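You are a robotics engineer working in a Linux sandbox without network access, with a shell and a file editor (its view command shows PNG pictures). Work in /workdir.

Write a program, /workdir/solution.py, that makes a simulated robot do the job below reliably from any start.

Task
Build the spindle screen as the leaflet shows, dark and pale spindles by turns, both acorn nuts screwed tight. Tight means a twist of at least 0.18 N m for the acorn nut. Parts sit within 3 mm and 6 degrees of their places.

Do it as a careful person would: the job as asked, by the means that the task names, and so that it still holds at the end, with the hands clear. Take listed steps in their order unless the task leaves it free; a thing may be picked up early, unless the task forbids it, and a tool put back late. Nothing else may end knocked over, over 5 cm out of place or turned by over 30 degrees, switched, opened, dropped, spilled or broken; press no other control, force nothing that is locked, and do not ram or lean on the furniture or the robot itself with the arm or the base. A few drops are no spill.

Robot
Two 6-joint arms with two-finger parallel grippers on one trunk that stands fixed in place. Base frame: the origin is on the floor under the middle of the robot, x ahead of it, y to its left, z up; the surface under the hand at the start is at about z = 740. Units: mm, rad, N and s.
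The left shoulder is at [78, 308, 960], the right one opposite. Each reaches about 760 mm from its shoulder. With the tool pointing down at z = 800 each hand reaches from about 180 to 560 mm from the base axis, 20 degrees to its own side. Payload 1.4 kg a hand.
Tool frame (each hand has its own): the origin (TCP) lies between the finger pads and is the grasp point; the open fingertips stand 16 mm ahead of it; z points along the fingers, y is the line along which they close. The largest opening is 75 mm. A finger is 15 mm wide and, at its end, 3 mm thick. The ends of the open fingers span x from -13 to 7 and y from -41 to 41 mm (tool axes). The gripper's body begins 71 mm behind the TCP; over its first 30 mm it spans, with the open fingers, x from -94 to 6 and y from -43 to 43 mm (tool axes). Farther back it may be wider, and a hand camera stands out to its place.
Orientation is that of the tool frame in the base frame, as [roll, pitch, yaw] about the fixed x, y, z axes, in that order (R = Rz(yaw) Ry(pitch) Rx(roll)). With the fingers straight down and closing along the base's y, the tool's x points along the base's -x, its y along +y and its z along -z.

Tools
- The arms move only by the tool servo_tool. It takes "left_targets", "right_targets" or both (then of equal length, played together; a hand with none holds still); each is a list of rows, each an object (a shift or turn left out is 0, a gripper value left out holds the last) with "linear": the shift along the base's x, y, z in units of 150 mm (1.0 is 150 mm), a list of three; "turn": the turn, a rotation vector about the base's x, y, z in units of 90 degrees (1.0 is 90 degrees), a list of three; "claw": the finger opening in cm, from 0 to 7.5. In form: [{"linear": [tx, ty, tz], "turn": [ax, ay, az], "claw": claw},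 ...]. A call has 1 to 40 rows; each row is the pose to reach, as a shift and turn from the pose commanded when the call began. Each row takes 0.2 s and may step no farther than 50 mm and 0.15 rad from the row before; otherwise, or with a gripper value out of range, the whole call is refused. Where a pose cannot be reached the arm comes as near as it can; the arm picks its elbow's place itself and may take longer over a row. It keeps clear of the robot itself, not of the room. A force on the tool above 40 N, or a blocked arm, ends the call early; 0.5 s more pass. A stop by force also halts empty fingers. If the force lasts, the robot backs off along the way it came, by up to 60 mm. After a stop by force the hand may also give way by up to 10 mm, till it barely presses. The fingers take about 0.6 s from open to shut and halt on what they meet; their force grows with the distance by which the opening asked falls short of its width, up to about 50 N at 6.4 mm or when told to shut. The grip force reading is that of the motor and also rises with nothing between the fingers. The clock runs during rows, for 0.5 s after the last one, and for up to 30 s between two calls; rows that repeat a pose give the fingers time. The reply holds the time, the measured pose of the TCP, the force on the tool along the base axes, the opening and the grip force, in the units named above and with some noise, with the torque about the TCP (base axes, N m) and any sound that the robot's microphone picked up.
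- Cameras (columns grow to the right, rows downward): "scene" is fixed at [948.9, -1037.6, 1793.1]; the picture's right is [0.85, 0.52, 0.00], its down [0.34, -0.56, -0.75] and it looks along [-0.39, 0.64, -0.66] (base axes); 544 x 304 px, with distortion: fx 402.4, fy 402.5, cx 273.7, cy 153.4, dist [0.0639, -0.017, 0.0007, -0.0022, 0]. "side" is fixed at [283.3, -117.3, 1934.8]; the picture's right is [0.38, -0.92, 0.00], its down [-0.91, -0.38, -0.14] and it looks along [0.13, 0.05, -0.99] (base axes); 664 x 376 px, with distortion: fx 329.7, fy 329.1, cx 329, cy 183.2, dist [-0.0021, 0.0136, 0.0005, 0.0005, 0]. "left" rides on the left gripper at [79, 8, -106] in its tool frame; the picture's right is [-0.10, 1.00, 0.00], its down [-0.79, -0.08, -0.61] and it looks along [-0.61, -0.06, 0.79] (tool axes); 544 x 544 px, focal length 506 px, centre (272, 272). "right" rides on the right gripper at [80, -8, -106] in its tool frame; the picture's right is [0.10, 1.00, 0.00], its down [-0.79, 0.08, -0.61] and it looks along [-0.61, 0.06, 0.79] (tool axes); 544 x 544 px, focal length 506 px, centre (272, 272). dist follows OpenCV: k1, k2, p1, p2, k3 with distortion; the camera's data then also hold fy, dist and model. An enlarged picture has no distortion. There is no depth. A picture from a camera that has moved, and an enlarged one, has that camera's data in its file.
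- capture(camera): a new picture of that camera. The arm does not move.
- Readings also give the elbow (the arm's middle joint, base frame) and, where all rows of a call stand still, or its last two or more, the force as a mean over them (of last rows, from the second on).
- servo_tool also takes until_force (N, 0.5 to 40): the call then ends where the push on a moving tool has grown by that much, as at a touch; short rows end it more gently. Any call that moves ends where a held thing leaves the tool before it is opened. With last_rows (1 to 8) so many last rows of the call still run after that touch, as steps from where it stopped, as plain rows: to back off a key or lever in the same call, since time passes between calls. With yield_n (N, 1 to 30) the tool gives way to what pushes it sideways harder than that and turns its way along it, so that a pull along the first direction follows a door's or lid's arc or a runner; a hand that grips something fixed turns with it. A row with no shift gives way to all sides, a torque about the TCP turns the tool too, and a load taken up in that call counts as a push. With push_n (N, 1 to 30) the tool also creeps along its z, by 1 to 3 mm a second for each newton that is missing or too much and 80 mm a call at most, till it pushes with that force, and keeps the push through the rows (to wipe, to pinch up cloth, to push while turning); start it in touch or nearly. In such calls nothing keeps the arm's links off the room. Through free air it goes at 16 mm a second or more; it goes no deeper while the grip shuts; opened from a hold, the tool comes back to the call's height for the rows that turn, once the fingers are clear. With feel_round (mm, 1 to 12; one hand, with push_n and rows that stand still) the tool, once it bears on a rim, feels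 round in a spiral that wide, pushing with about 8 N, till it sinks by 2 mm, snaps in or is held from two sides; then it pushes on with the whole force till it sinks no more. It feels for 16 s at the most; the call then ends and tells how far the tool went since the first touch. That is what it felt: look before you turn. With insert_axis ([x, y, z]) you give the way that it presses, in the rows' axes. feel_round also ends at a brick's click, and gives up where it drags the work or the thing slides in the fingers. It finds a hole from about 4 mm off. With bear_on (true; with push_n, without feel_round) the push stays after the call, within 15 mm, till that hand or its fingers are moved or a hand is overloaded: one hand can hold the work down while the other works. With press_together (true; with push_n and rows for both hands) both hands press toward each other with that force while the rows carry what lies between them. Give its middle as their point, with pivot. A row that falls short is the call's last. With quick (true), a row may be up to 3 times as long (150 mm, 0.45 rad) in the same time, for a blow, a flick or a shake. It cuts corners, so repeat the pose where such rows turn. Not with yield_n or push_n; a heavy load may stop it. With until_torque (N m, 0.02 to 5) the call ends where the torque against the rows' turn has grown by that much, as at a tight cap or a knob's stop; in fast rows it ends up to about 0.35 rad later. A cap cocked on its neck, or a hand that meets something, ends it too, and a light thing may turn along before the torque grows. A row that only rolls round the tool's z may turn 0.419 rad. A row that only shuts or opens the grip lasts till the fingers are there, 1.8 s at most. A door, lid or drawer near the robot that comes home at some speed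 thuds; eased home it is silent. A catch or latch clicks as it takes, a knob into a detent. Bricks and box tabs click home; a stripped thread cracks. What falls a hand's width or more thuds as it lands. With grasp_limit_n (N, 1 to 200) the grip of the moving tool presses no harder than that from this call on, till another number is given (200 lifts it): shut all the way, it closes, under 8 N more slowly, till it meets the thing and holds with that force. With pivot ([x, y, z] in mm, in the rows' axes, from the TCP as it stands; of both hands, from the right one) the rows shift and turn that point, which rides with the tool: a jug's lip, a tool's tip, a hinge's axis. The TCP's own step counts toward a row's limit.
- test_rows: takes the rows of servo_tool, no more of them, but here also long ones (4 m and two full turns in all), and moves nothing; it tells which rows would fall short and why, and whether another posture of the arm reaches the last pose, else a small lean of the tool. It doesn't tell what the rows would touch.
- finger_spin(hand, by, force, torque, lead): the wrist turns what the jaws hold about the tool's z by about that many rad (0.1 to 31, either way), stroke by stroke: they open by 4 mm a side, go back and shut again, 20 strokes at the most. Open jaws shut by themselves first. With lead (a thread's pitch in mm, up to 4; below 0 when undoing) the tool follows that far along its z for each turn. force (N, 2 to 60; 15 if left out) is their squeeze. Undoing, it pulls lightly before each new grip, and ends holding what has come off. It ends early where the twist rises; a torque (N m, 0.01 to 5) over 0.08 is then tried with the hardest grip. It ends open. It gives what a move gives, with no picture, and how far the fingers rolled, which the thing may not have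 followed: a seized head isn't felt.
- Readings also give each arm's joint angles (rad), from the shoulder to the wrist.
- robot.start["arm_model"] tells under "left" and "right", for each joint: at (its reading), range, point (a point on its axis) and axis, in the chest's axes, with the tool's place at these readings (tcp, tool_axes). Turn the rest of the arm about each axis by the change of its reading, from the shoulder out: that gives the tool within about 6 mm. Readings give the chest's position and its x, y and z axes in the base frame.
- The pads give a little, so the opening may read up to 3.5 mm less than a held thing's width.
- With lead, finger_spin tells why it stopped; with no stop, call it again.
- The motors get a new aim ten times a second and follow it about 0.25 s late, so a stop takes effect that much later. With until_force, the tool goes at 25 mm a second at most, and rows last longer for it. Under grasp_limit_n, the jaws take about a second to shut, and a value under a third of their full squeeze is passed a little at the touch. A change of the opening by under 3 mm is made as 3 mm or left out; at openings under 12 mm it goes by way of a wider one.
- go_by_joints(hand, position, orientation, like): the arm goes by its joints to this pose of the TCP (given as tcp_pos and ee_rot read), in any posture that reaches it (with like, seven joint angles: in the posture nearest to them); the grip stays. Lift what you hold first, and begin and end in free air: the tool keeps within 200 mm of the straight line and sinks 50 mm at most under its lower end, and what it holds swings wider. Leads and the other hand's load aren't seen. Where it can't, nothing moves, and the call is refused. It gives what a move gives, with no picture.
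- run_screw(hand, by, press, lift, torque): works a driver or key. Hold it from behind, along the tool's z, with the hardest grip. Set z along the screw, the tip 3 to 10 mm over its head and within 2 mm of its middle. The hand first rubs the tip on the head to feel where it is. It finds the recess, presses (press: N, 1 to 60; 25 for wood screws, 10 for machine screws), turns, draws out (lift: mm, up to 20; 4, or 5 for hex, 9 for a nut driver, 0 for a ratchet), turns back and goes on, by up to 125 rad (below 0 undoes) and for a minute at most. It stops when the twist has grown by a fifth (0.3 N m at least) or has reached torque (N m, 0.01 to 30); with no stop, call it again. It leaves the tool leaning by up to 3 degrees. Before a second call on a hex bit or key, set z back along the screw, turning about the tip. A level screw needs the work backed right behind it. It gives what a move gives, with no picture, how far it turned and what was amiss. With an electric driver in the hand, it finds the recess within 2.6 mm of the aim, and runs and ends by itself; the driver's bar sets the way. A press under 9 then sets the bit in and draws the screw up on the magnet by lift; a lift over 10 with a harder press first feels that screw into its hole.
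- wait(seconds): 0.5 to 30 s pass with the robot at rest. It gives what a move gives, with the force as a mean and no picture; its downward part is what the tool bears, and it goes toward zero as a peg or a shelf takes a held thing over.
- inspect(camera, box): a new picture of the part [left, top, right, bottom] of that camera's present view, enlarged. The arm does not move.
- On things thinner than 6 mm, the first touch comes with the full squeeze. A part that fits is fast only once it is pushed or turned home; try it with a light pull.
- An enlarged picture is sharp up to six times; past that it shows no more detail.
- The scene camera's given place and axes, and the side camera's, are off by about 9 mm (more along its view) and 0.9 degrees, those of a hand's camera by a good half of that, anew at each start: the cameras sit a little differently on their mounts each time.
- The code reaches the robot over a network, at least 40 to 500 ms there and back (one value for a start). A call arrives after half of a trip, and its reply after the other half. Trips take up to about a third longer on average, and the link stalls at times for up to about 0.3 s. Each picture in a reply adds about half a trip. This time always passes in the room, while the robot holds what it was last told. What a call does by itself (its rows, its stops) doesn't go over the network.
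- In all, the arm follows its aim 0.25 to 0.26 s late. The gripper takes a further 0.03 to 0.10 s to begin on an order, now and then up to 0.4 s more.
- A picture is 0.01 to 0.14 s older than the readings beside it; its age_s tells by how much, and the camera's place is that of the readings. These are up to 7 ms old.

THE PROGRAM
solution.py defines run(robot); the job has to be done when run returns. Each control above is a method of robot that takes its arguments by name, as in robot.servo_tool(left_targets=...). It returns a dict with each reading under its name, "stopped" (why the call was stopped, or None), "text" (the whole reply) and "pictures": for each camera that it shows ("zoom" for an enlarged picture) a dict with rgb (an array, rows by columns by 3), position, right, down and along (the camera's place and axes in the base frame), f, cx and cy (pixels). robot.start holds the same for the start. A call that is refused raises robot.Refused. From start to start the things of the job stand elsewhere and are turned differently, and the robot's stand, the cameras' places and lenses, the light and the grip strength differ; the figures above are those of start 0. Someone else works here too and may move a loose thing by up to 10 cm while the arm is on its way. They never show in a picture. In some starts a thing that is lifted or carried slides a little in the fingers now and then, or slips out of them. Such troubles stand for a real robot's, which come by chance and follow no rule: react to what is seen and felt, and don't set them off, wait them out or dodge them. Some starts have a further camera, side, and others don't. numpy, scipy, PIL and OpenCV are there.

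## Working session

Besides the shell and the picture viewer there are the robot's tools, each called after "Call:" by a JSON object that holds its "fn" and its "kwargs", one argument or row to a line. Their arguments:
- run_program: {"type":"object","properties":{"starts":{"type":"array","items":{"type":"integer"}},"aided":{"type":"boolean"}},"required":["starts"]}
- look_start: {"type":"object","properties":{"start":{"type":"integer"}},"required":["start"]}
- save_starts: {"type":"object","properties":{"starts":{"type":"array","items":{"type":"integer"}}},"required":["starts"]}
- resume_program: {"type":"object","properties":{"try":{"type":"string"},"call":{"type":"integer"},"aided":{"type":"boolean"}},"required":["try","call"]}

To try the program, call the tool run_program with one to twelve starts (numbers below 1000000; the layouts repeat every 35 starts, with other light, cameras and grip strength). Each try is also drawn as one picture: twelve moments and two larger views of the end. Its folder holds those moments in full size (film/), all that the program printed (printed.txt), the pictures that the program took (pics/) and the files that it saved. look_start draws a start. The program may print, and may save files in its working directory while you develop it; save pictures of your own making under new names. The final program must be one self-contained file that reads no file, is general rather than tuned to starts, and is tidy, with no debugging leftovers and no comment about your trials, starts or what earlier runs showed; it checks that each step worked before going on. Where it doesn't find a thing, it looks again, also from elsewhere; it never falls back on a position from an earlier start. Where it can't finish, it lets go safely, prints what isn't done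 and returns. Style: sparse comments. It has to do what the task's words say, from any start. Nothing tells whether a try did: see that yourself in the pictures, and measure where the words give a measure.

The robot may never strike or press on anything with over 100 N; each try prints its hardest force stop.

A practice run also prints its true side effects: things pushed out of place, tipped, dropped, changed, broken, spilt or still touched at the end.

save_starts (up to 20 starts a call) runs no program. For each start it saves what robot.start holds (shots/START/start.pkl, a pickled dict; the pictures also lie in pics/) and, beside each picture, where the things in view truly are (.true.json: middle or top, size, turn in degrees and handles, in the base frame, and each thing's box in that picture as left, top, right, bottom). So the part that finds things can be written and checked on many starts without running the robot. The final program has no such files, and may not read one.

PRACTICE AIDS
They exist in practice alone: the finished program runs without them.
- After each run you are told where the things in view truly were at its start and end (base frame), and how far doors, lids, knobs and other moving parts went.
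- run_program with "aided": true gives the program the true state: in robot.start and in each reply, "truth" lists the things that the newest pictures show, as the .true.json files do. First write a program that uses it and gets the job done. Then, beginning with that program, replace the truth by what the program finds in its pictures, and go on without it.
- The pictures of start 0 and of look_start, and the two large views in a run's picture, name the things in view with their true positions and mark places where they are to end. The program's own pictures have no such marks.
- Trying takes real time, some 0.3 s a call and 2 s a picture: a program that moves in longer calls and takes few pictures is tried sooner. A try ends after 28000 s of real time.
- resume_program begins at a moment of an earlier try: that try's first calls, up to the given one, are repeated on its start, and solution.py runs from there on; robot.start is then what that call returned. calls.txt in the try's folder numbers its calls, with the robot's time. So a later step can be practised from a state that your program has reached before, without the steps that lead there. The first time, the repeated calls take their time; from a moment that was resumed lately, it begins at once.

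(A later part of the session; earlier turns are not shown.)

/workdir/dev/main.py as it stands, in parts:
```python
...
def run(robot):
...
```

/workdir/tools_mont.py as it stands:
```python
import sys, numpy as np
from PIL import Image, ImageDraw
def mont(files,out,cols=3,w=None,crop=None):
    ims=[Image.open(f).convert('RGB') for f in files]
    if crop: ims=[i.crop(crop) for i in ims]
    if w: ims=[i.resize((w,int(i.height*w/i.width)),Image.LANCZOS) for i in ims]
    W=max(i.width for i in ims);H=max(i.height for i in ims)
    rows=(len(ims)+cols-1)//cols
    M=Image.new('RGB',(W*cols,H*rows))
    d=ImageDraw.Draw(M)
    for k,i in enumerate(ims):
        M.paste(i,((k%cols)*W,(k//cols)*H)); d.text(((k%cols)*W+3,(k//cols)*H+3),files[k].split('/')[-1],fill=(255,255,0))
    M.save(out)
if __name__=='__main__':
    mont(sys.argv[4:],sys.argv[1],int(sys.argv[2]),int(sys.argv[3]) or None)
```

View /tmp/m.png

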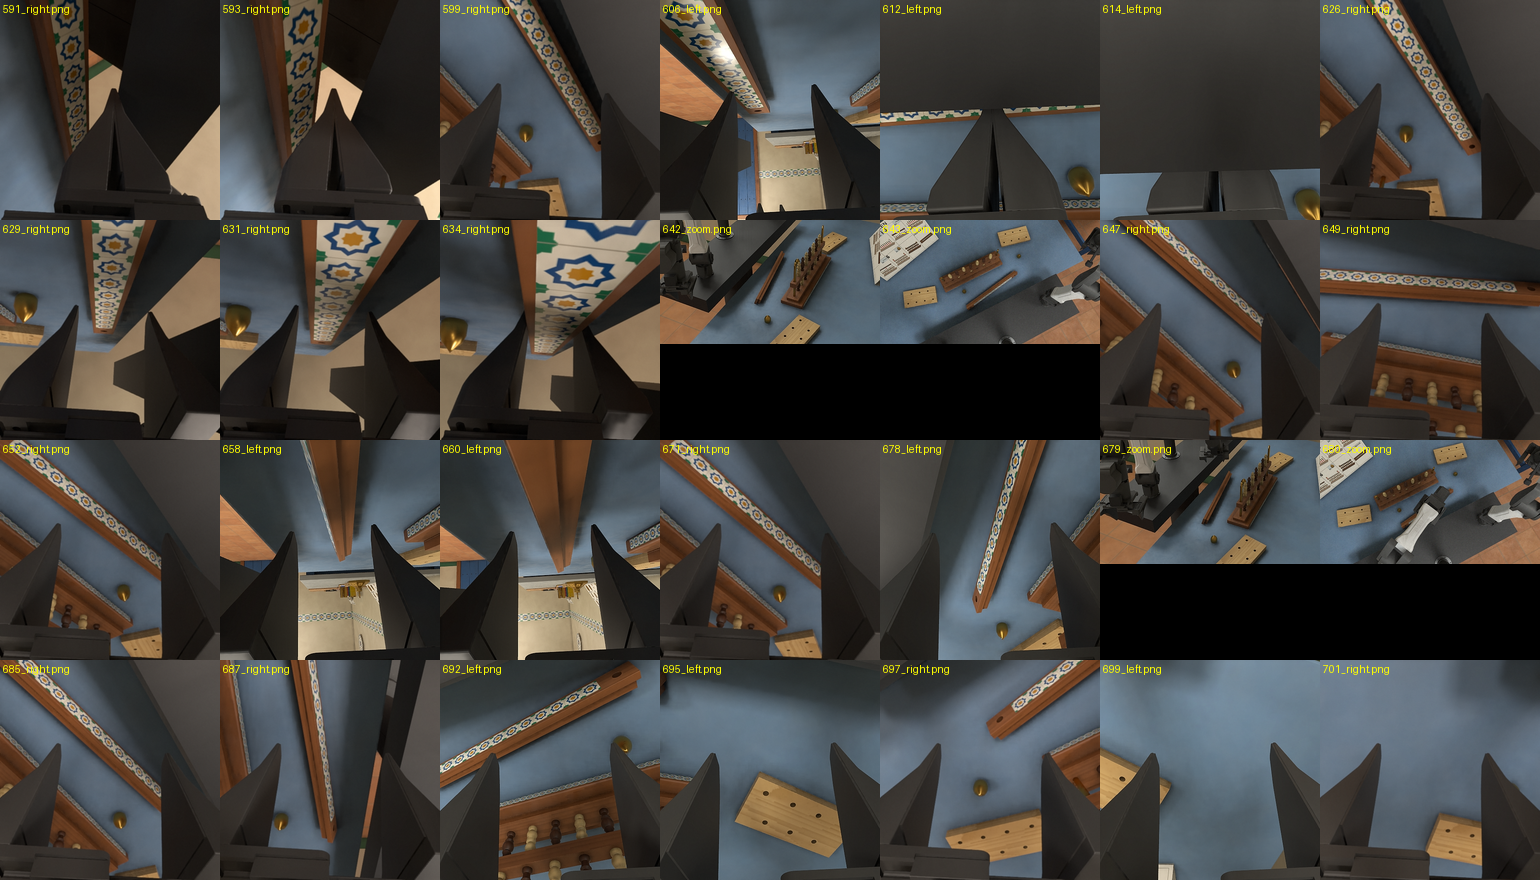

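```bash
cd /workdir/runs; for s in 1228 1239; do echo $s; ls 030_start$s/pics/*.png | xargs -n1 basename | sort -n | awk -F_ '$1>600 && $1<800{printf "%s ", $1 substr($2,1,1)}'; echo; done; cd 030_start1239/pics; python - <<'EOF'
import glob,subprocess
f=sorted(glob.glob('*.png'),key=lambda p:int(p.split('_')[0]))
z=[k for k,p in enumerate(f) if 'zoom' in p and k>20]
print([f[k] for k in z])
sel=f[z[0]-3:z[0]+7]+f[z[-1]-4:z[-1]+14]
subprocess.run(['python','/workdir/tools_mont.py','/tmp/m.png','7','220']+sel)
EOF
```

```text
1228
603r 609r 612l 614l 618r 624r 625l 637l 639l 644r 646r 649r 655r 658l 660l 663r 676r 678r 692r 703r 716r 727r 729r 732l 739l 742l 746l 749l 753l 754z 755z 757l 760l 762l 771l 775r 781l 783l 787l 793l 797r 799r 
1239
603r 605r 610r 616r 621l 623l 627r 634r 635l 647l 651l 657r 659r 662r 668z 669z 672r 675r 677r 680r 686r 690l 692l 695r 709r 711r 726r 737r 750r 762r 764r 768l 770l 779l 785l 787r 789r 792l 
['595_zoom.png', '596_zoom.png', '668_zoom.png', '669_zoom.png']
```

View /tmp/m.png

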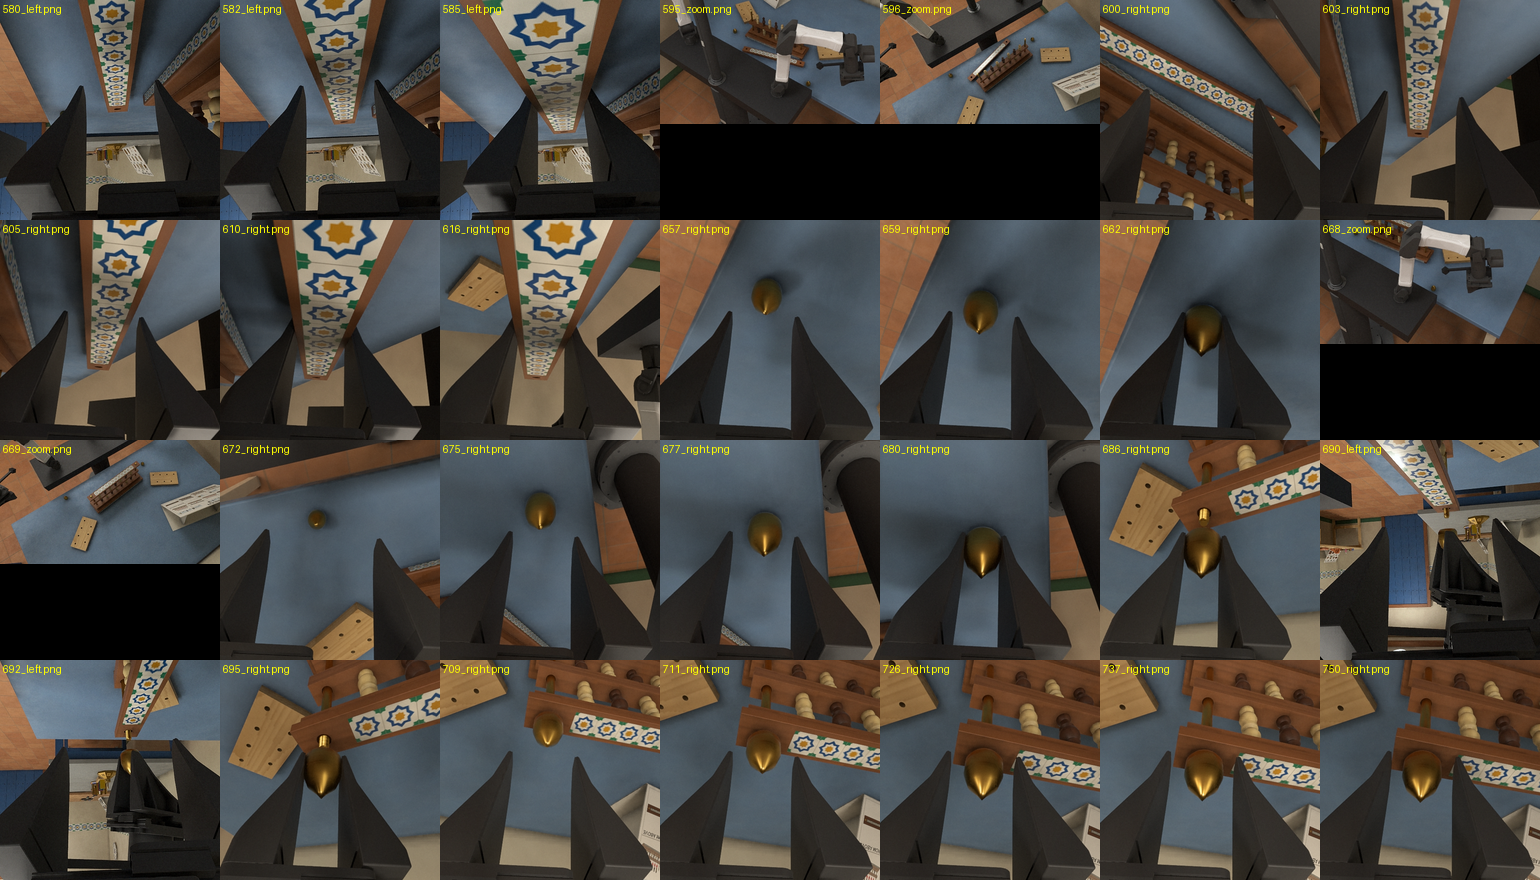

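```bash
cd /workdir; cmp solution.py dev/clean_030.py && echo same; wc solution.py; ls; ls tries | tail -20
```

```text
same
  2248  13930 112721 solution.py
dev
pics
runs
shots
solution.py
start0
tools_mont.pyls: cannot access 'tries': No such file or directory
```

```bash
cd /workdir; ls runs | tail -30; ls runs/$(ls runs | tail -1)
```

```text
027_start1166
027_start1168
027_start1172
027_start1176
027_start1178
028_start1191
028_start1194
028_start1196
028_start1200
028_start1201
028_start1205
028_start1206
028_start1209
028_start1214
028_start1216
028_start1217
028_start1223
029_start1168
030_start1225
030_start1227
030_start1228
030_start1230
030_start1232
030_start1233
030_start1234
030_start1236
030_start1237
030_start1239
030_start1243
030_start1257
calls.txt
film
film.png
pics
printed.txt
solution.py
```

```bash
cd /workdir; for d in runs/030_*; do echo "== $d"; cat $d/printed.txt | tail -12; done; ls runs/030_start1228/film; python -c "
from PIL import Image
print(Image.open('runs/030_start1228/film.png').size)"
```

```text
== runs/030_start1225
Trouble: the nut has been moved.
The screen is built and both nuts are tight.
== runs/030_start1227
The screen is built and both nuts are tight.
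== runs/030_start1228
Trouble: the nut is not where it was.
Trouble: the nut is not where it was.
Trouble: the nut is not where it was.
Trouble: the fingers missed the nut.
The screen is built and both nuts are tight.
== runs/030_start1230
The screen is built and both nuts are tight.
== runs/030_start1232
The screen is built and both nuts are tight.
== runs/030_start1233
The screen is built and both nuts are tight.
== runs/030_start1234
The screen is built and both nuts are tight.
== runs/030_start1236
Trouble: the inlaid rail has been moved.
Trouble: the inlaid rail slipped out of the fingers.
Trouble: the fingers missed the inlaid rail.
Trouble: the fingers missed the inlaid rail.
Trouble: the fingers missed the inlaid rail.
Trouble: the fingers missed the inlaid rail.
Trouble: the fingers missed the inlaid rail.
Stopped at the inlaid rail: the fingers missed the inlaid rail. Not done: the inlaid rail, the first nut, the second nut, tightening the nuts, checking the screen, clearing the hands.
== runs/030_start1237
The screen is built and both nuts are tight.
== runs/030_start1239
Trouble: the inlaid rail slipped out of the fingers.
Trouble: the nut slipped out of the fingers.
The screen is built and both nuts are tight.
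== runs/030_start1243
The screen is built and both nuts are tight.
== runs/030_start1257
Trouble: the right arm was stopped on its way.
The screen is built and both nuts are tight.
00_0s.png
01_56s.png
02_113s.png
03_171s.png
04_274s.png
05_385s.png
06_589s.png
07_809s.png
08_997s.png
09_1169s.png
10_1440s.png
11_1609s.png
(1280, 1000)
```

View /workdir/runs/030_start1228/film.png

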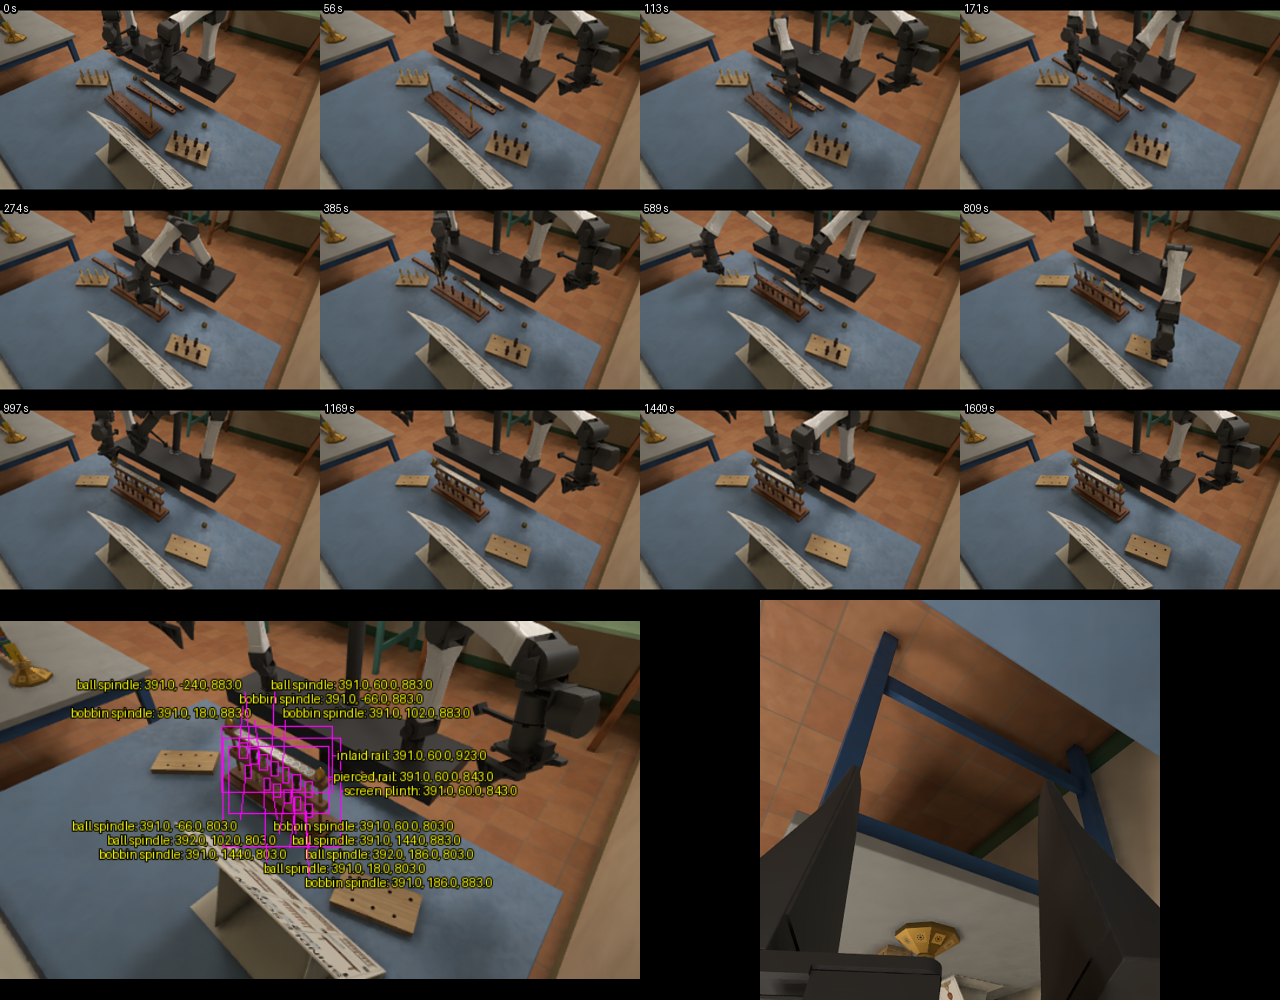

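```bash
cd /workdir; wc -l runs/030_start1228/calls.txt; sed -n 700,800p runs/030_start1228/calls.txt | cut -c1-150; ls runs/030_start1228/pics | grep png | awk -F_ '$1>=725 && $1<=800' | tr '\n' ' '
```

```text
889 runs/030_start1228/calls.txt
700 1206.7 s inspect
701 1210.7 s servo_tool
702 1210.7 s capture
703 1212.6 s servo_tool
704 1215.0 s servo_tool
705 1215.0 s capture
706 1217.3 s servo_tool
707 1217.3 s capture
708 1219.3 s servo_tool
709 1220.2 s servo_tool
710 1221.4 s servo_tool
711 1222.7 s servo_tool
712 1227.4 s servo_tool
713 1230.5 s servo_tool
714 1231.6 s servo_tool
715 1231.7 s capture
716 1237.8 s servo_tool
717 1243.1 s servo_tool
718 1247.1 s servo_tool
719 1247.1 s capture
720 1254.1 s servo_tool
721 1259.5 s servo_tool
722 1263.6 s servo_tool
723 1264.9 s servo_tool
724 1267.7 s servo_tool
725 1267.7 s capture
726 1269.7 s servo_tool
727 1269.7 s capture
728 1271.3 s servo_tool
729 1272.3 s servo_tool
730 1273.4 s servo_tool
731 1273.5 s capture
732 1274.8 s servo_tool
733 1276.0 s servo_tool
734 1277.2 s servo_tool
735 1282.6 s servo_tool
736 1283.8 s servo_tool
737 1283.8 s capture
738 1290.1 s servo_tool
739 1295.5 s servo_tool
740 1295.6 s capture
741 1298.4 s servo_tool
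742 1298.5 s capture
743 1299.6 s servo_tool
744 1300.5 s servo_tool
745 1300.6 s capture
746 1301.8 s servo_tool
747 1302.7 s servo_tool
748 1303.7 s servo_tool
749 1304.7 s servo_tool
750 1305.6 s servo_tool
751 1306.6 s servo_tool
752 1307.5 s servo_tool
753 1308.7 s servo_tool
754 1310.6 s servo_tool
755 1316.1 s servo_tool
756 1321.5 s servo_tool
757 1322.6 s servo_tool
758 1324.1 s servo_tool
759 1324.1 s capture
760 1326.3 s servo_tool
761 1326.3 s capture
762 1327.9 s servo_tool
763 1328.9 s servo_tool
764 1331.0 s servo_tool
765 1332.0 s servo_tool
766 1333.0 s servo_tool
767 1338.5 s servo_tool
768 1339.5 s servo_tool
769 1343.0 s servo_tool
770 1348.6 s servo_tool
771 1349.6 s servo_tool
772 1353.2 s servo_tool
773 1358.8 s servo_tool
774 1359.7 s servo_tool
775 1362.1 s servo_tool
776 1362.1 s capture
777 1365.1 s servo_tool
778 1370.7 s servo_tool
779 1371.6 s servo_tool
780 1375.2 s servo_tool
781 1380.8 s servo_tool
782 1381.7 s servo_tool
783 1385.3 s servo_tool
784 1390.9 s servo_tool
785 1391.8 s servo_tool
786 1394.2 s servo_tool
787 1394.3 s capture
788 1397.0 s servo_tool
789 1398.0 s servo_tool
790 1403.5 s servo_tool
791 1404.5 s servo_tool
792 1408.1 s servo_tool
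793 1413.7 s servo_tool
794 1414.6 s servo_tool
795 1418.2 s servo_tool
796 1423.8 s servo_tool
797 1424.8 s servo_tool
798 1427.2 s servo_tool
799 1427.2 s capture
800 1430.2 s servo_tool
727_right.png 729_right.png 732_left.png 739_left.png 742_left.png 746_left.png 749_left.png 753_left.png 754_zoom.png 755_zoom.png 757_left.png 760_left.png 762_left.png 771_left.png 775_right.png 781_left.png 783_left.png 787_left.png 793_left.png 797_right.png 799_right.png 
```

```bash
cd /workdir; wc -l dev/src/*; grep -n "^def \|^class \|^    def " dev/src/5_*.py dev/src/6_*.py | cut -c1-170
```

```text
   430 dev/src/1_base.py
   183 dev/src/2_arm.py
   315 dev/src/3_vision.py
   180 dev/src/4_world.py
   297 dev/src/5_motion.py
   896 dev/src/6_job.py
  2301 total
dev/src/5_motion.py:3:def gaps(poses, balls, parts, cloud, walls):
dev/src/5_motion.py:22:class Motion(World):
dev/src/5_motion.py:25:    def __init__(self, robot):
dev/src/5_motion.py:31:    def other(self, arm):
dev/src/5_motion.py:34:    def call(self, control, **arguments):
dev/src/5_motion.py:40:    def send(self, commands, claw=None, **options):
dev/src/5_motion.py:60:    def check_holds(self):
dev/src/5_motion.py:68:    def forget(self, body):
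dev/src/5_motion.py:72:    def follow(self, paths, claw=None, step=22.0, free=True, **options):
dev/src/5_motion.py:85:    def nudge(self, arm, shift, step=8.0, **options):
dev/src/5_motion.py:89:    def claw(self, arms, opening, **options):
dev/src/5_motion.py:92:    def steer(self, goals, point=(0, 0, 0), turn=(0, 0, 0), drop=False, **options):
dev/src/5_motion.py:104:    def settle(self, arm, goal, within=1.2, tries=5):
dev/src/5_motion.py:112:    def obstacles(self, arm, ignore=(), alone=False):
dev/src/5_motion.py:123:    def room(self, arm, poses, cloud, opening=None, load=None, floor=0.0):
dev/src/5_motion.py:143:    def route(self, arm, goal, wanted=14.0):
dev/src/5_motion.py:181:    def try_travel(self, arm, goal, opening=None):
dev/src/5_motion.py:200:    def travel(self, arm, goal, opening=None):
dev/src/5_motion.py:204:    def go_along(self, arm, path):
dev/src/5_motion.py:215:    def rest_pose(arm):
dev/src/5_motion.py:218:    def is_parked(self, arm):
dev/src/5_motion.py:221:    def park(self, arm):
dev/src/5_motion.py:234:    def way_back(self, arm):
dev/src/5_motion.py:245:    def stand_clear(self):
dev/src/5_motion.py:254:    def snap(self, arm):
dev/src/5_motion.py:259:    def zoom(self, name, points):
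dev/src/5_motion.py:265:    def look(self, arm):
dev/src/5_motion.py:271:    def viewpoint(self, arm, point, distance, turn=0.0, slope=50.0, alone=False):
dev/src/5_motion.py:286:    def look_at(self, arm, point, distance=260.0, turn=0.0, slope=50.0):
dev/src/6_job.py:3:class Grips:
dev/src/6_job.py:6:    def __init__(self, width, turns, ways, point=np.zeros(3)):
dev/src/6_job.py:26:def is_rail(body):
dev/src/6_job.py:30:def ends(body):
dev/src/6_job.py:35:class Handling(Motion):
dev/src/6_job.py:38:    def worth(self, arm, poses, opening, ignore=(), rises=(0, 25), sight=None):
dev/src/6_job.py:54:    def plan(self, bodies, site, rises=(0, 25), enough=0.0):
dev/src/6_job.py:71:    def target(self, arm, site, rises=(0, 25)):
dev/src/6_job.py:78:    def door(self, arm, T, ignore, opening):
dev/src/6_job.py:93:    def make_way(self, arm, stance):
dev/src/6_job.py:98:    def close_in(self, arm, body, stance, opening, ignore):
dev/src/6_job.py:121:    def take(self, arm, body, stance):
dev/src/6_job.py:143:    def end_heights(self, arm):
dev/src/6_job.py:151:    def unthread(self, arm):
dev/src/6_job.py:166:    def jostle(body):
dev/src/6_job.py:169:    def centre_in_fingers(self, body):
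dev/src/6_job.py:179:    def aim(self, arm, site, tool):
dev/src/6_job.py:189:    def miss(self, arm, goal):
dev/src/6_job.py:195:    def descend(self, arm, goal, height, level=False):
dev/src/6_job.py:200:    def let_go(self, arm, holder, place, sd):
dev/src/6_job.py:206:    def set_down(self, arm, site, stance):
dev/src/6_job.py:224:    def watch(self, arm, holder, turns):
dev/src/6_job.py:238:    def insert(self, arm, holder, seat, stance, mouth):
dev/src/6_job.py:278:    def lower_home(self, arm, goal, height, idle):
dev/src/6_job.py:305:class Arranging(Handling):
dev/src/6_job.py:309:    def footprint(body, poses):
dev/src/6_job.py:312:    def free_table(self, bodies, keep_out=False):
dev/src/6_job.py:318:    def gap_at(free, body, poses):
dev/src/6_job.py:323:    def stow(self, body, keep_out=False, toward=None):
dev/src/6_job.py:336:    def try_stow(self, body, way_up, keep_out, toward):
dev/src/6_job.py:364:    def clear_away(self, keep_out, spared=None):
dev/src/6_job.py:371:    def hook(rail, out, tilt, turn, lean):
dev/src/6_job.py:381:    def draw_out(self, rail):
dev/src/6_job.py:409:    def strain(self, sites):
dev/src/6_job.py:418:    def rod_stance(self, arm, x, path):
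dev/src/6_job.py:430:    def arms_apart(path, holds):
dev/src/6_job.py:437:    def best_path(self, paths, costs, rods):
dev/src/6_job.py:455:    def plan_carry(self):
dev/src/6_job.py:464:    def plan_drag(self):
dev/src/6_job.py:479:    def bring_plinth(self, slack=8):
dev/src/6_job.py:492:    def carry(self, path, holds):
dev/src/6_job.py:522:    def confirm(self, body):
dev/src/6_job.py:530:    def nearest_first(self, point):
dev/src/6_job.py:536:class Builder(Arranging):
dev/src/6_job.py:537:    def survey(self):
dev/src/6_job.py:556:    def find_missing(self):
dev/src/6_job.py:578:    def fetch(self, bodies, site, rises):
dev/src/6_job.py:601:    def put_back(self, arm):
dev/src/6_job.py:612:    def stand(self, arm, holder, seat, stance):
dev/src/6_job.py:623:    def sits(body, seat):
dev/src/6_job.py:627:    def fill(self, holder, seat, shade):
dev/src/6_job.py:635:    def check_row(self, holder, places):
dev/src/6_job.py:649:    def fit_rail(self, rail, level):
dev/src/6_job.py:665:    def nut_on(self, x):
dev/src/6_job.py:668:    def fit_nut(self, x):
dev/src/6_job.py:685:    def measure_nut(self, nut):
dev/src/6_job.py:694:    def tighten(self):
dev/src/6_job.py:706:    def nut_grip(nut, heading, lean, lower=0.0):
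dev/src/6_job.py:709:    def plan_strokes(self, arm, nut):
dev/src/6_job.py:723:    def screw(self, nut, height=None, snug=False):
dev/src/6_job.py:779:    def net_twist(arm):
dev/src/6_job.py:783:    def resists(self, arm):
dev/src/6_job.py:794:    def steps(self):
dev/src/6_job.py:811:    def check_screen(self):
dev/src/6_job.py:825:    def give_up(self):
dev/src/6_job.py:839:    def lower_to_rest(self, arm):
dev/src/6_job.py:846:    def recover(self, trouble):
dev/src/6_job.py:863:    def persist(self, step):
dev/src/6_job.py:878:def run(robot):
dev/src/6_job.py:891:def fmt6(v):
dev/src/6_job.py:895:def note(*values):
```

```bash
cd /workdir; sed -n 1,304p dev/src/6_job.py
```

```text
# ---------------------------------------------------------------- taking and placing

class Grips:
    """The ways to hold one kind of part: tool poses in its frame, with a cost for each."""

    def __init__(self, width, turns, ways, point=np.zeros(3)):
        self.width, self.opening = width, width + 16
        self.turns = np.array([flat(0, 0, 2 * np.pi * k / turns, 0) for k in range(turns)])
        poses = np.array([tool_pose(at, 0, lean * DEG) @ pose(-point) for at, lean, _ in ways])
        self.poses = self.turns @ poses[:, None]
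        self.costs = np.array([[cost] for _, _, cost in ways])


RAIL_WAYS = [((x, 0, 21), lean, abs(x) / 20 + abs(lean - 10) / 25)
             for x in range(-63, 64, 21) for lean in range(-20, 51, 10)]
SPINDLE_GRIPS = Grips(15, 24, [((0, 0, z), lean, abs(lean - 25) / 30 + (z - 44) / 15)
                               for z in (44, 58) for lean in range(-30, 61, 10)])
ROD_GRIPS = Grips(10, 24, [((0, 0, z), lean, abs(lean - 40) / 15 + (z - 130) / 40)
                           for z in (130, 145, 160, 175) for lean in range(10, 61, 10)])
GRIPS = {"dark spindle": SPINDLE_GRIPS, "pale spindle": SPINDLE_GRIPS,
         "nut": Grips(27, 24, [((0, 0, 15 + min(abs(lean), 40) / 25), lean, abs(lean - 10) / 20)
                               for lean in range(-120, 121, 10)], PAD_MIDDLE),
         "pierced rail": Grips(26, 2, RAIL_WAYS), "inlaid rail": Grips(34, 2, RAIL_WAYS)}


def is_rail(body):
    return "rail" in body.name


def ends(body):
    """The points by which a part meets its seat."""
    return np.array([(x, 0, 0) for x in ((-ROD_X, ROD_X) if is_rail(body) else (0,))], float)


class Handling(Motion):
    """Takes parts up, and sets them down or into their seats."""

    def worth(self, arm, poses, opening, ignore=(), rises=(0, 25), sight=None):
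        """How freely the hand can work at these poses; not at all below zero."""
        shape, poses = poses.shape[:-2], poses.reshape(-1, 4, 4)
        worth = np.min([arm.reach(raised(poses, rise))[0] for rise in rises], 0) / 3
        cloud = self.obstacles(arm, ignore, alone=True)
        for rise in rises:
            k = worth > 0
            if k.any():
                gap = self.room(arm, raised(poses[k], rise), cloud, opening, floor=-3)[0]
                worth[k] = np.minimum(worth[k], 2 * gap - 3)
        worth = np.minimum(worth, 10) * (1 - 0.07 * np.abs(arm.posture(poses)[:, 5]))
        if sight is not None:
            eyes = apply(raised(poses, 30), arm.mount[None, :3, 3])[:, 0]
            worth *= np.where(TRUNK.platform.hides(eyes, sight - (12, 0, 0)), 0.05, 1)
        return (worth * self.random.uniform(1 - 0.3 * min(self.failures, 2), 1, len(worth))).reshape(shape)

    def plan(self, bodies, site, rises=(0, 25), enough=0.0):
        """The arm, part and tool pose that best bring one of these parts to the site, if any can."""
        grips, best, choice = GRIPS[bodies[0].name], -99, None
        for arm in self.arms:
            there = self.worth(arm, site @ grips.poses, grips.opening, bodies[:1] * (len(bodies) == 1), rises).max(1)
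            useful = np.flatnonzero(there > 0)
            for body in bodies if len(useful) and not arm.held else ():
                sources = body.world() @ grips.poses[useful]
                lifts = rises if body.parent is self.plinth else (0, 25)
                here = self.worth(arm, sources, grips.opening, [body], lifts, body.at(0, 0, 15))
                least = np.minimum(here, there[useful, None])
                merit = np.where(least > enough, least + 0.1 * (here + there[useful, None]) - grips.costs[useful], -99)
                if merit.max() > best:
                    best, choice = merit.max(), (arm, body, sources.reshape(-1, 4, 4)[merit.argmax()])
        note("plan", bodies[0], best, choice and (choice[0].name, (inv(choice[1].world()) @ choice[2])[:3, 2:].T.ravel().round(2).tolist()))
        return choice

    def target(self, arm, site, rises=(0, 25)):
        """The best tool pose that has the held part at the site."""
        grips = GRIPS[arm.held.name]
        poses = site @ grips.turns @ inv(arm.held.T)
        worth = self.worth(arm, poses, grips.opening, rises=rises)
        return poses[worth.argmax()] if worth.max() > -3 else None

    def door(self, arm, T, ignore, opening):
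        """A pose from which the hand can slide straight to T."""
        doors = [backed(raised(T, 15), 35), raised(T, 45), backed(T, 45), T @ pose((35, 0, -25)), raised(T, 25),
                 backed(T, 25), pose((20, 0, 30)) @ T]
        cloud, merits = self.obstacles(arm, ignore, alone=True), []
        fingers = [(pose(), solid) for solid in fingers_at(opening)]
        for k, door in enumerate(doors):
            path = [T] + line(T, door, 5)
            gap, reach = self.room(arm, path[1:], cloud, opening, floor=-3)
            merits.append(min(gap.min(), reach.min() / 2, 8) + 0.1 * min(gap[-1], 14) - 0.3 * k)
            for body in ignore:
                gap = gaps(np.array(path), arm.hand_balls(np.array(path)), fingers, body.cloud(), [])
                merits[-1] -= 3 * max(min(gap[0], 7) - gap.min() - 1, 0)
        return doors[np.argmax(merits)]

    def make_way(self, arm, stance):
        cloud = self.other(arm).cloud() + (0, 0, 0, 50)
        if self.room(arm, [stance, raised(stance, 60)], cloud, floor=-99)[0].min() < 20:
            self.park(self.other(arm))

    def close_in(self, arm, body, stance, opening, ignore):
        """Brings the fingers to a pose on a part, looking twice on the way."""
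        known_at, door = body.world(), self.door(arm, stance, ignore, opening)
        self.travel(arm, door, opening)
        for share in (0.6, 1):
            there = self.look(arm)
            change = body.world() @ inv(known_at)
            goal = change @ stance
            if not is_rail(body) and not body.fallen():
                goal[:3, :3] = stance[:3, :3]
            note("seen", there.get(body), body.doubt(arm, (0, 0, 20)), difference(stance, goal))
            if way(stance, goal) > 15 or tilt_of(change) > 30 * DEG:
                raise Trouble(f"the {body.name} has been moved")
            if not there.get(body, self.failures > 0) and self.failures < 3:
                raise Trouble(f"the {body.name} is not where it was", body)
            if not self.follow({arm: [shifted(goal, (1 - share) * difference(stance, door))]}, step=10):
                self.dead_ends.append((arm, stance))
                raise Trouble(f"the hand was stopped at the {body.name}", body)
        off = self.settle(arm, goal)
        note("settled", off, difference(arm.world(), goal))
        if off > 5:
            raise Trouble(f"the hand does not get to the {body.name}", body)

    def take(self, arm, body, stance):
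        grips, root = GRIPS[body.name], body.root()
        self.make_way(arm, stance)
        self.close_in(arm, body, stance, grips.opening, [body])
        self.claw([arm], 0, grasp_limit_n=200)
        note("opening", arm.opening, arm.force)
        if abs(arm.opening - grips.width) > 4.5:
            self.claw([arm], grips.opening)
            raise Trouble(f"the fingers missed the {body.name}", body)
        arm.held = body
        body.attach(arm)
        self.centre_in_fingers(body)
        if root is not body:
            self.jostle(root)
        self.look(arm)
        if is_rail(body) and root is self.plinth:
            return self.unthread(arm)
        start = arm.world()
        for rise in (6, 13, 24):
            self.steer({arm: raised(start, rise)}, body.T[:3, 3], drop=True)
        note("lifted", difference(start, arm.world()), arm.force, arm.opening)

    def end_heights(self, arm):
        """Looks how a held rail has swivelled in the fingers. Gives its ends' heights over the table."""
        self.unsettle(arm.held, 0.3, 2)
        for hand in (arm, self.other(arm)):
            self.look(hand)
        note("   ends", apply(arm.held.world(), ends(arm.held))[:, 2] - TABLE, arm.force)
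        return apply(arm.held.world(), ends(arm.held))[:, 2] - TABLE

    def unthread(self, arm):
        """Lifts a rail off the rods, and keeps it level: askew, it jams and takes the plinth along."""
        rail, idle, slant = arm.held, arm.force[2], np.inf
        site = flat(*rail.at()[:2], yaw_of(rail.world()))
        for _ in range(20):
            heights = self.end_heights(arm)
            if heights.min() > ROD_TOP + 10:
                return
            jammed = arm.force[2] - idle < -10 or np.ptp(heights) > max(slant + 3, 12)
            slant = np.ptp(heights)
            self.descend(arm, self.aim(arm, site, arm.world()), heights.mean() + (-8 if jammed else 13), level=True)
        self.let_go(arm, self.plinth, inv(self.plinth.world()) @ rail.world(), spread(1, 5, 2, 1))
        raise Trouble(f"the {rail.name} does not come off the rods", rail)

    @staticmethod
    def jostle(body):
        body.root().loosen(spread(0.7, 0, 0, 0.25))

    def centre_in_fingers(self, body):
        """Shut fingers bring a part midway between their pads and square to them."""
        T = body.T
        if is_rail(body):
            R = rot(np.cross(T[:3, 1] * np.sign(T[1, 1]), (0, 1, 0)))
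        else:
            R = rot(np.cross(T[:3, 2], T[:3, 2] * (1, 0, 1)))
        body.T = pose((R @ T[:3, 3]) * (1, 0, 1), R @ T[:3, :3])
        body.loosen(spread(0.4, 0.5, 0.7, 0.3) * (1 + 10 * norm(rotvec(R))))

    def aim(self, arm, site, tool):
        """The tool pose, near the given one, that has the held part at the site."""
        T = tool @ arm.held.T
        if is_rail(arm.held):
            R = site[:3, :3] @ rot(np.pi * UP * (site[:3, 0] @ T[:3, 0] < 0))
        else:
            axis = np.cross(T[:3, 2], site[:3, 2])
            R = rot(unit(axis) * np.arctan2(norm(axis), T[:3, 2] @ site[:3, 2])) @ T[:3, :3]
        return pose(site[:3, 3], R) @ inv(arm.held.T)

    def miss(self, arm, goal):
        """How far the held part's foot or ends are beside and above where the goal has them."""
        points = apply(arm.held.T, ends(arm.held))
        off = apply(arm.world(), points) - apply(goal, points)
        return norm(off[:, :2], axis=1).max(), off[:, 2].mean()

    def descend(self, arm, goal, height, level=False):
        turn = 0.6 if level else 0.5 * is_rail(arm.held) * (np.abs(arm.held.world()[:3, 1]) + UP)
        self.steer({arm: raised(goal, height)}, arm.held.T[:3, 3], turn, drop=True)
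        note("   down", height, *self.miss(arm, goal), arm.force)

    def let_go(self, arm, holder, place, sd):
        body, arm.held = arm.held, None
        body.put(holder, place, sd)
        self.claw([arm], GRIPS[body.name].opening)
        self.follow({arm: [self.door(arm, arm.world(), [body], arm.opening)]}, step=10)

    def set_down(self, arm, site, stance):
        body = arm.held
        self.make_way(arm, stance)
        self.travel(arm, raised(stance, 26))
        self.look(arm)
        goal = self.aim(arm, site, stance)
        for height in (18, 9):
            self.descend(arm, goal, height, level=True)
        idle = arm.force[2]
        for _ in range(8):
            if self.miss(arm, goal)[1] > -2 and arm.force[2] - idle < 5:
                self.nudge(arm, -3.5 * UP)
        note("set down", *self.miss(arm, goal), arm.force)
        rest = site if tilt_of(site) > 60 * DEG else flat(*body.at()[:2], yaw_of(body.world()))
        self.let_go(arm, None, rest, spread(2, 0.05, 0.03, 0.7))
        if not self.look(arm).get(body):
            raise Trouble(f"the {body.name} is not where it was put", body)

    def watch(self, arm, holder, turns):
        """Looks at the held part and at what it goes into; the other hand looks, too, where the part hides that."""
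        body, helper = arm.held, self.other(arm)
        before = body.T  # DEV
        looks = [self.look(arm)]
        for turn in turns if "spindle" not in body.name else ():
            end = max(apply(body.world(), ends(body)), key=lambda p: p[1] * helper.side)
            looks.append(self.look_at(helper, end - 15 * UP, 200, turn * helper.side, 25))
        note("in hand", difference(before, body.T), "doubt", body.doubt(holder, (ROD_X * is_rail(body), 0, 0)))
        if turns and not any(there.get(kin) for there in looks for kin in self.family(holder.root())):
            raise Trouble(f"the {holder.name} is not where it was", holder.root())
        if (turns or not is_rail(body)) and not any(there.get(body) for there in looks):
            raise Trouble(f"the {body.name} has moved in the fingers", body)

    def insert(self, arm, holder, seat, stance, mouth):
        """Lowers the held part into its seat, which it enters at the height of the mouth. Gives the height left."""
        body, rail = arm.held, is_rail(arm.held)

        def goal():
            return self.aim(arm, holder.world() @ seat, stance)

        self.make_way(arm, stance)
        self.travel(arm, raised(goal(), mouth + 19))
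        for attempt in range(5):
            self.watch(arm, holder, (-60, 10) if attempt == 0 else (-50 + 20 * attempt,))
            if way(arm.world(), raised(goal(), mouth + 19)) > 40:
                raise Trouble(f"the {holder.name} has been moved")
            for _ in range(2):
                if norm(difference(arm.world(), goal())[3:]) > 1.2 * DEG or self.miss(arm, goal())[0] > 4:
                    self.descend(arm, goal(), mouth + 19, level=True)
            self.descend(arm, goal(), mouth + 13)
            self.descend(arm, goal(), mouth + 8)
            self.watch(arm, holder, ())
            for above, allowed in zip((3.5, 3, 2.5), np.linspace(1.3, 2.0 if rail else 1.3, 3)):
                self.descend(arm, goal(), mouth + above)
                aside, height = self.miss(arm, goal())
                if aside < allowed or height < mouth + 1:
                    break
            if aside < allowed:
                idle, inside = max(arm.force[2], 0), mouth - (7 if rail else 4.5 if mouth > 9 else 3)
                for _ in range(12):
                    if height > inside and arm.force[2] - idle < 4.5:
                        self.nudge(arm, np.r_[0, 0, -4 if height > mouth + 1 else -2.5])
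                        height = self.miss(arm, goal())[1]
                        note("   push", *self.miss(arm, goal()), arm.force)
                # A rail that has missed one of the rods gives way by tilting.
                if height <= inside and not (rail and np.ptp(self.end_heights(arm)) > 8):
                    return self.lower_home(arm, goal(), height, idle)
                note("MISSED")
                self.jostle(holder)
                body.loosen([10 * rail, 0, 0, 0, 0, 0])
            self.descend(arm, goal(), mouth + 19)
        raise Trouble(f"the {body.name} does not go in")

    def lower_home(self, arm, goal, height, idle):
        """Lowers an entered part till it all but rests; where it catches on a ledge, shakes it from side to side."""
        shakes = 0
        for _ in range(45):
            caught = arm.force[2] - idle > 7
            if height < 1.5 or caught and (height < 3 or shakes == 4):
                break
            if caught:
                shakes += 1
                ways = [rot(k * 45 * DEG * UP) @ (sign * (2.5 + 0.7 * shakes), 0, 1)
                        for k in (0, 2, 1, 3) for sign in (1, -1)]
                self.send({arm: [pose(shift) @ arm.command for shift in ways for _ in range(2)] + [arm.command] * 2})
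                note("   SHAKE", *self.miss(arm, goal), arm.force)
            elif height > 34:
                self.descend(arm, goal, max(height - 12, 28))
            else:
                self.nudge(arm, -np.clip(height - 0.7, 1.5, 4) * UP)
                note("   home", *self.miss(arm, goal), arm.force)
            height = self.miss(arm, goal)[1]
        if arm.force[2] - idle > 4:
            self.nudge(arm, 3 * UP)
        note("   left", height)
        return height


# ---------------------------------------------------------------- making room
```

```bash
cd /workdir/runs/030_start1228/pics; python /workdir/tools_mont.py /tmp/m.png 5 320 732_left.png 739_left.png 742_left.png 746_left.png 749_left.png 753_left.png 754_zoom.png 755_zoom.png 757_left.png 760_left.png 762_left.png 771_left.png 775_right.png 781_left.png 783_left.png; ls | grep png | awk -F_ '$1>=680 && $1<=730' | tr '\n' ' '
```

```text
692_right.png 703_right.png 716_right.png 727_right.png 729_right.png 
```

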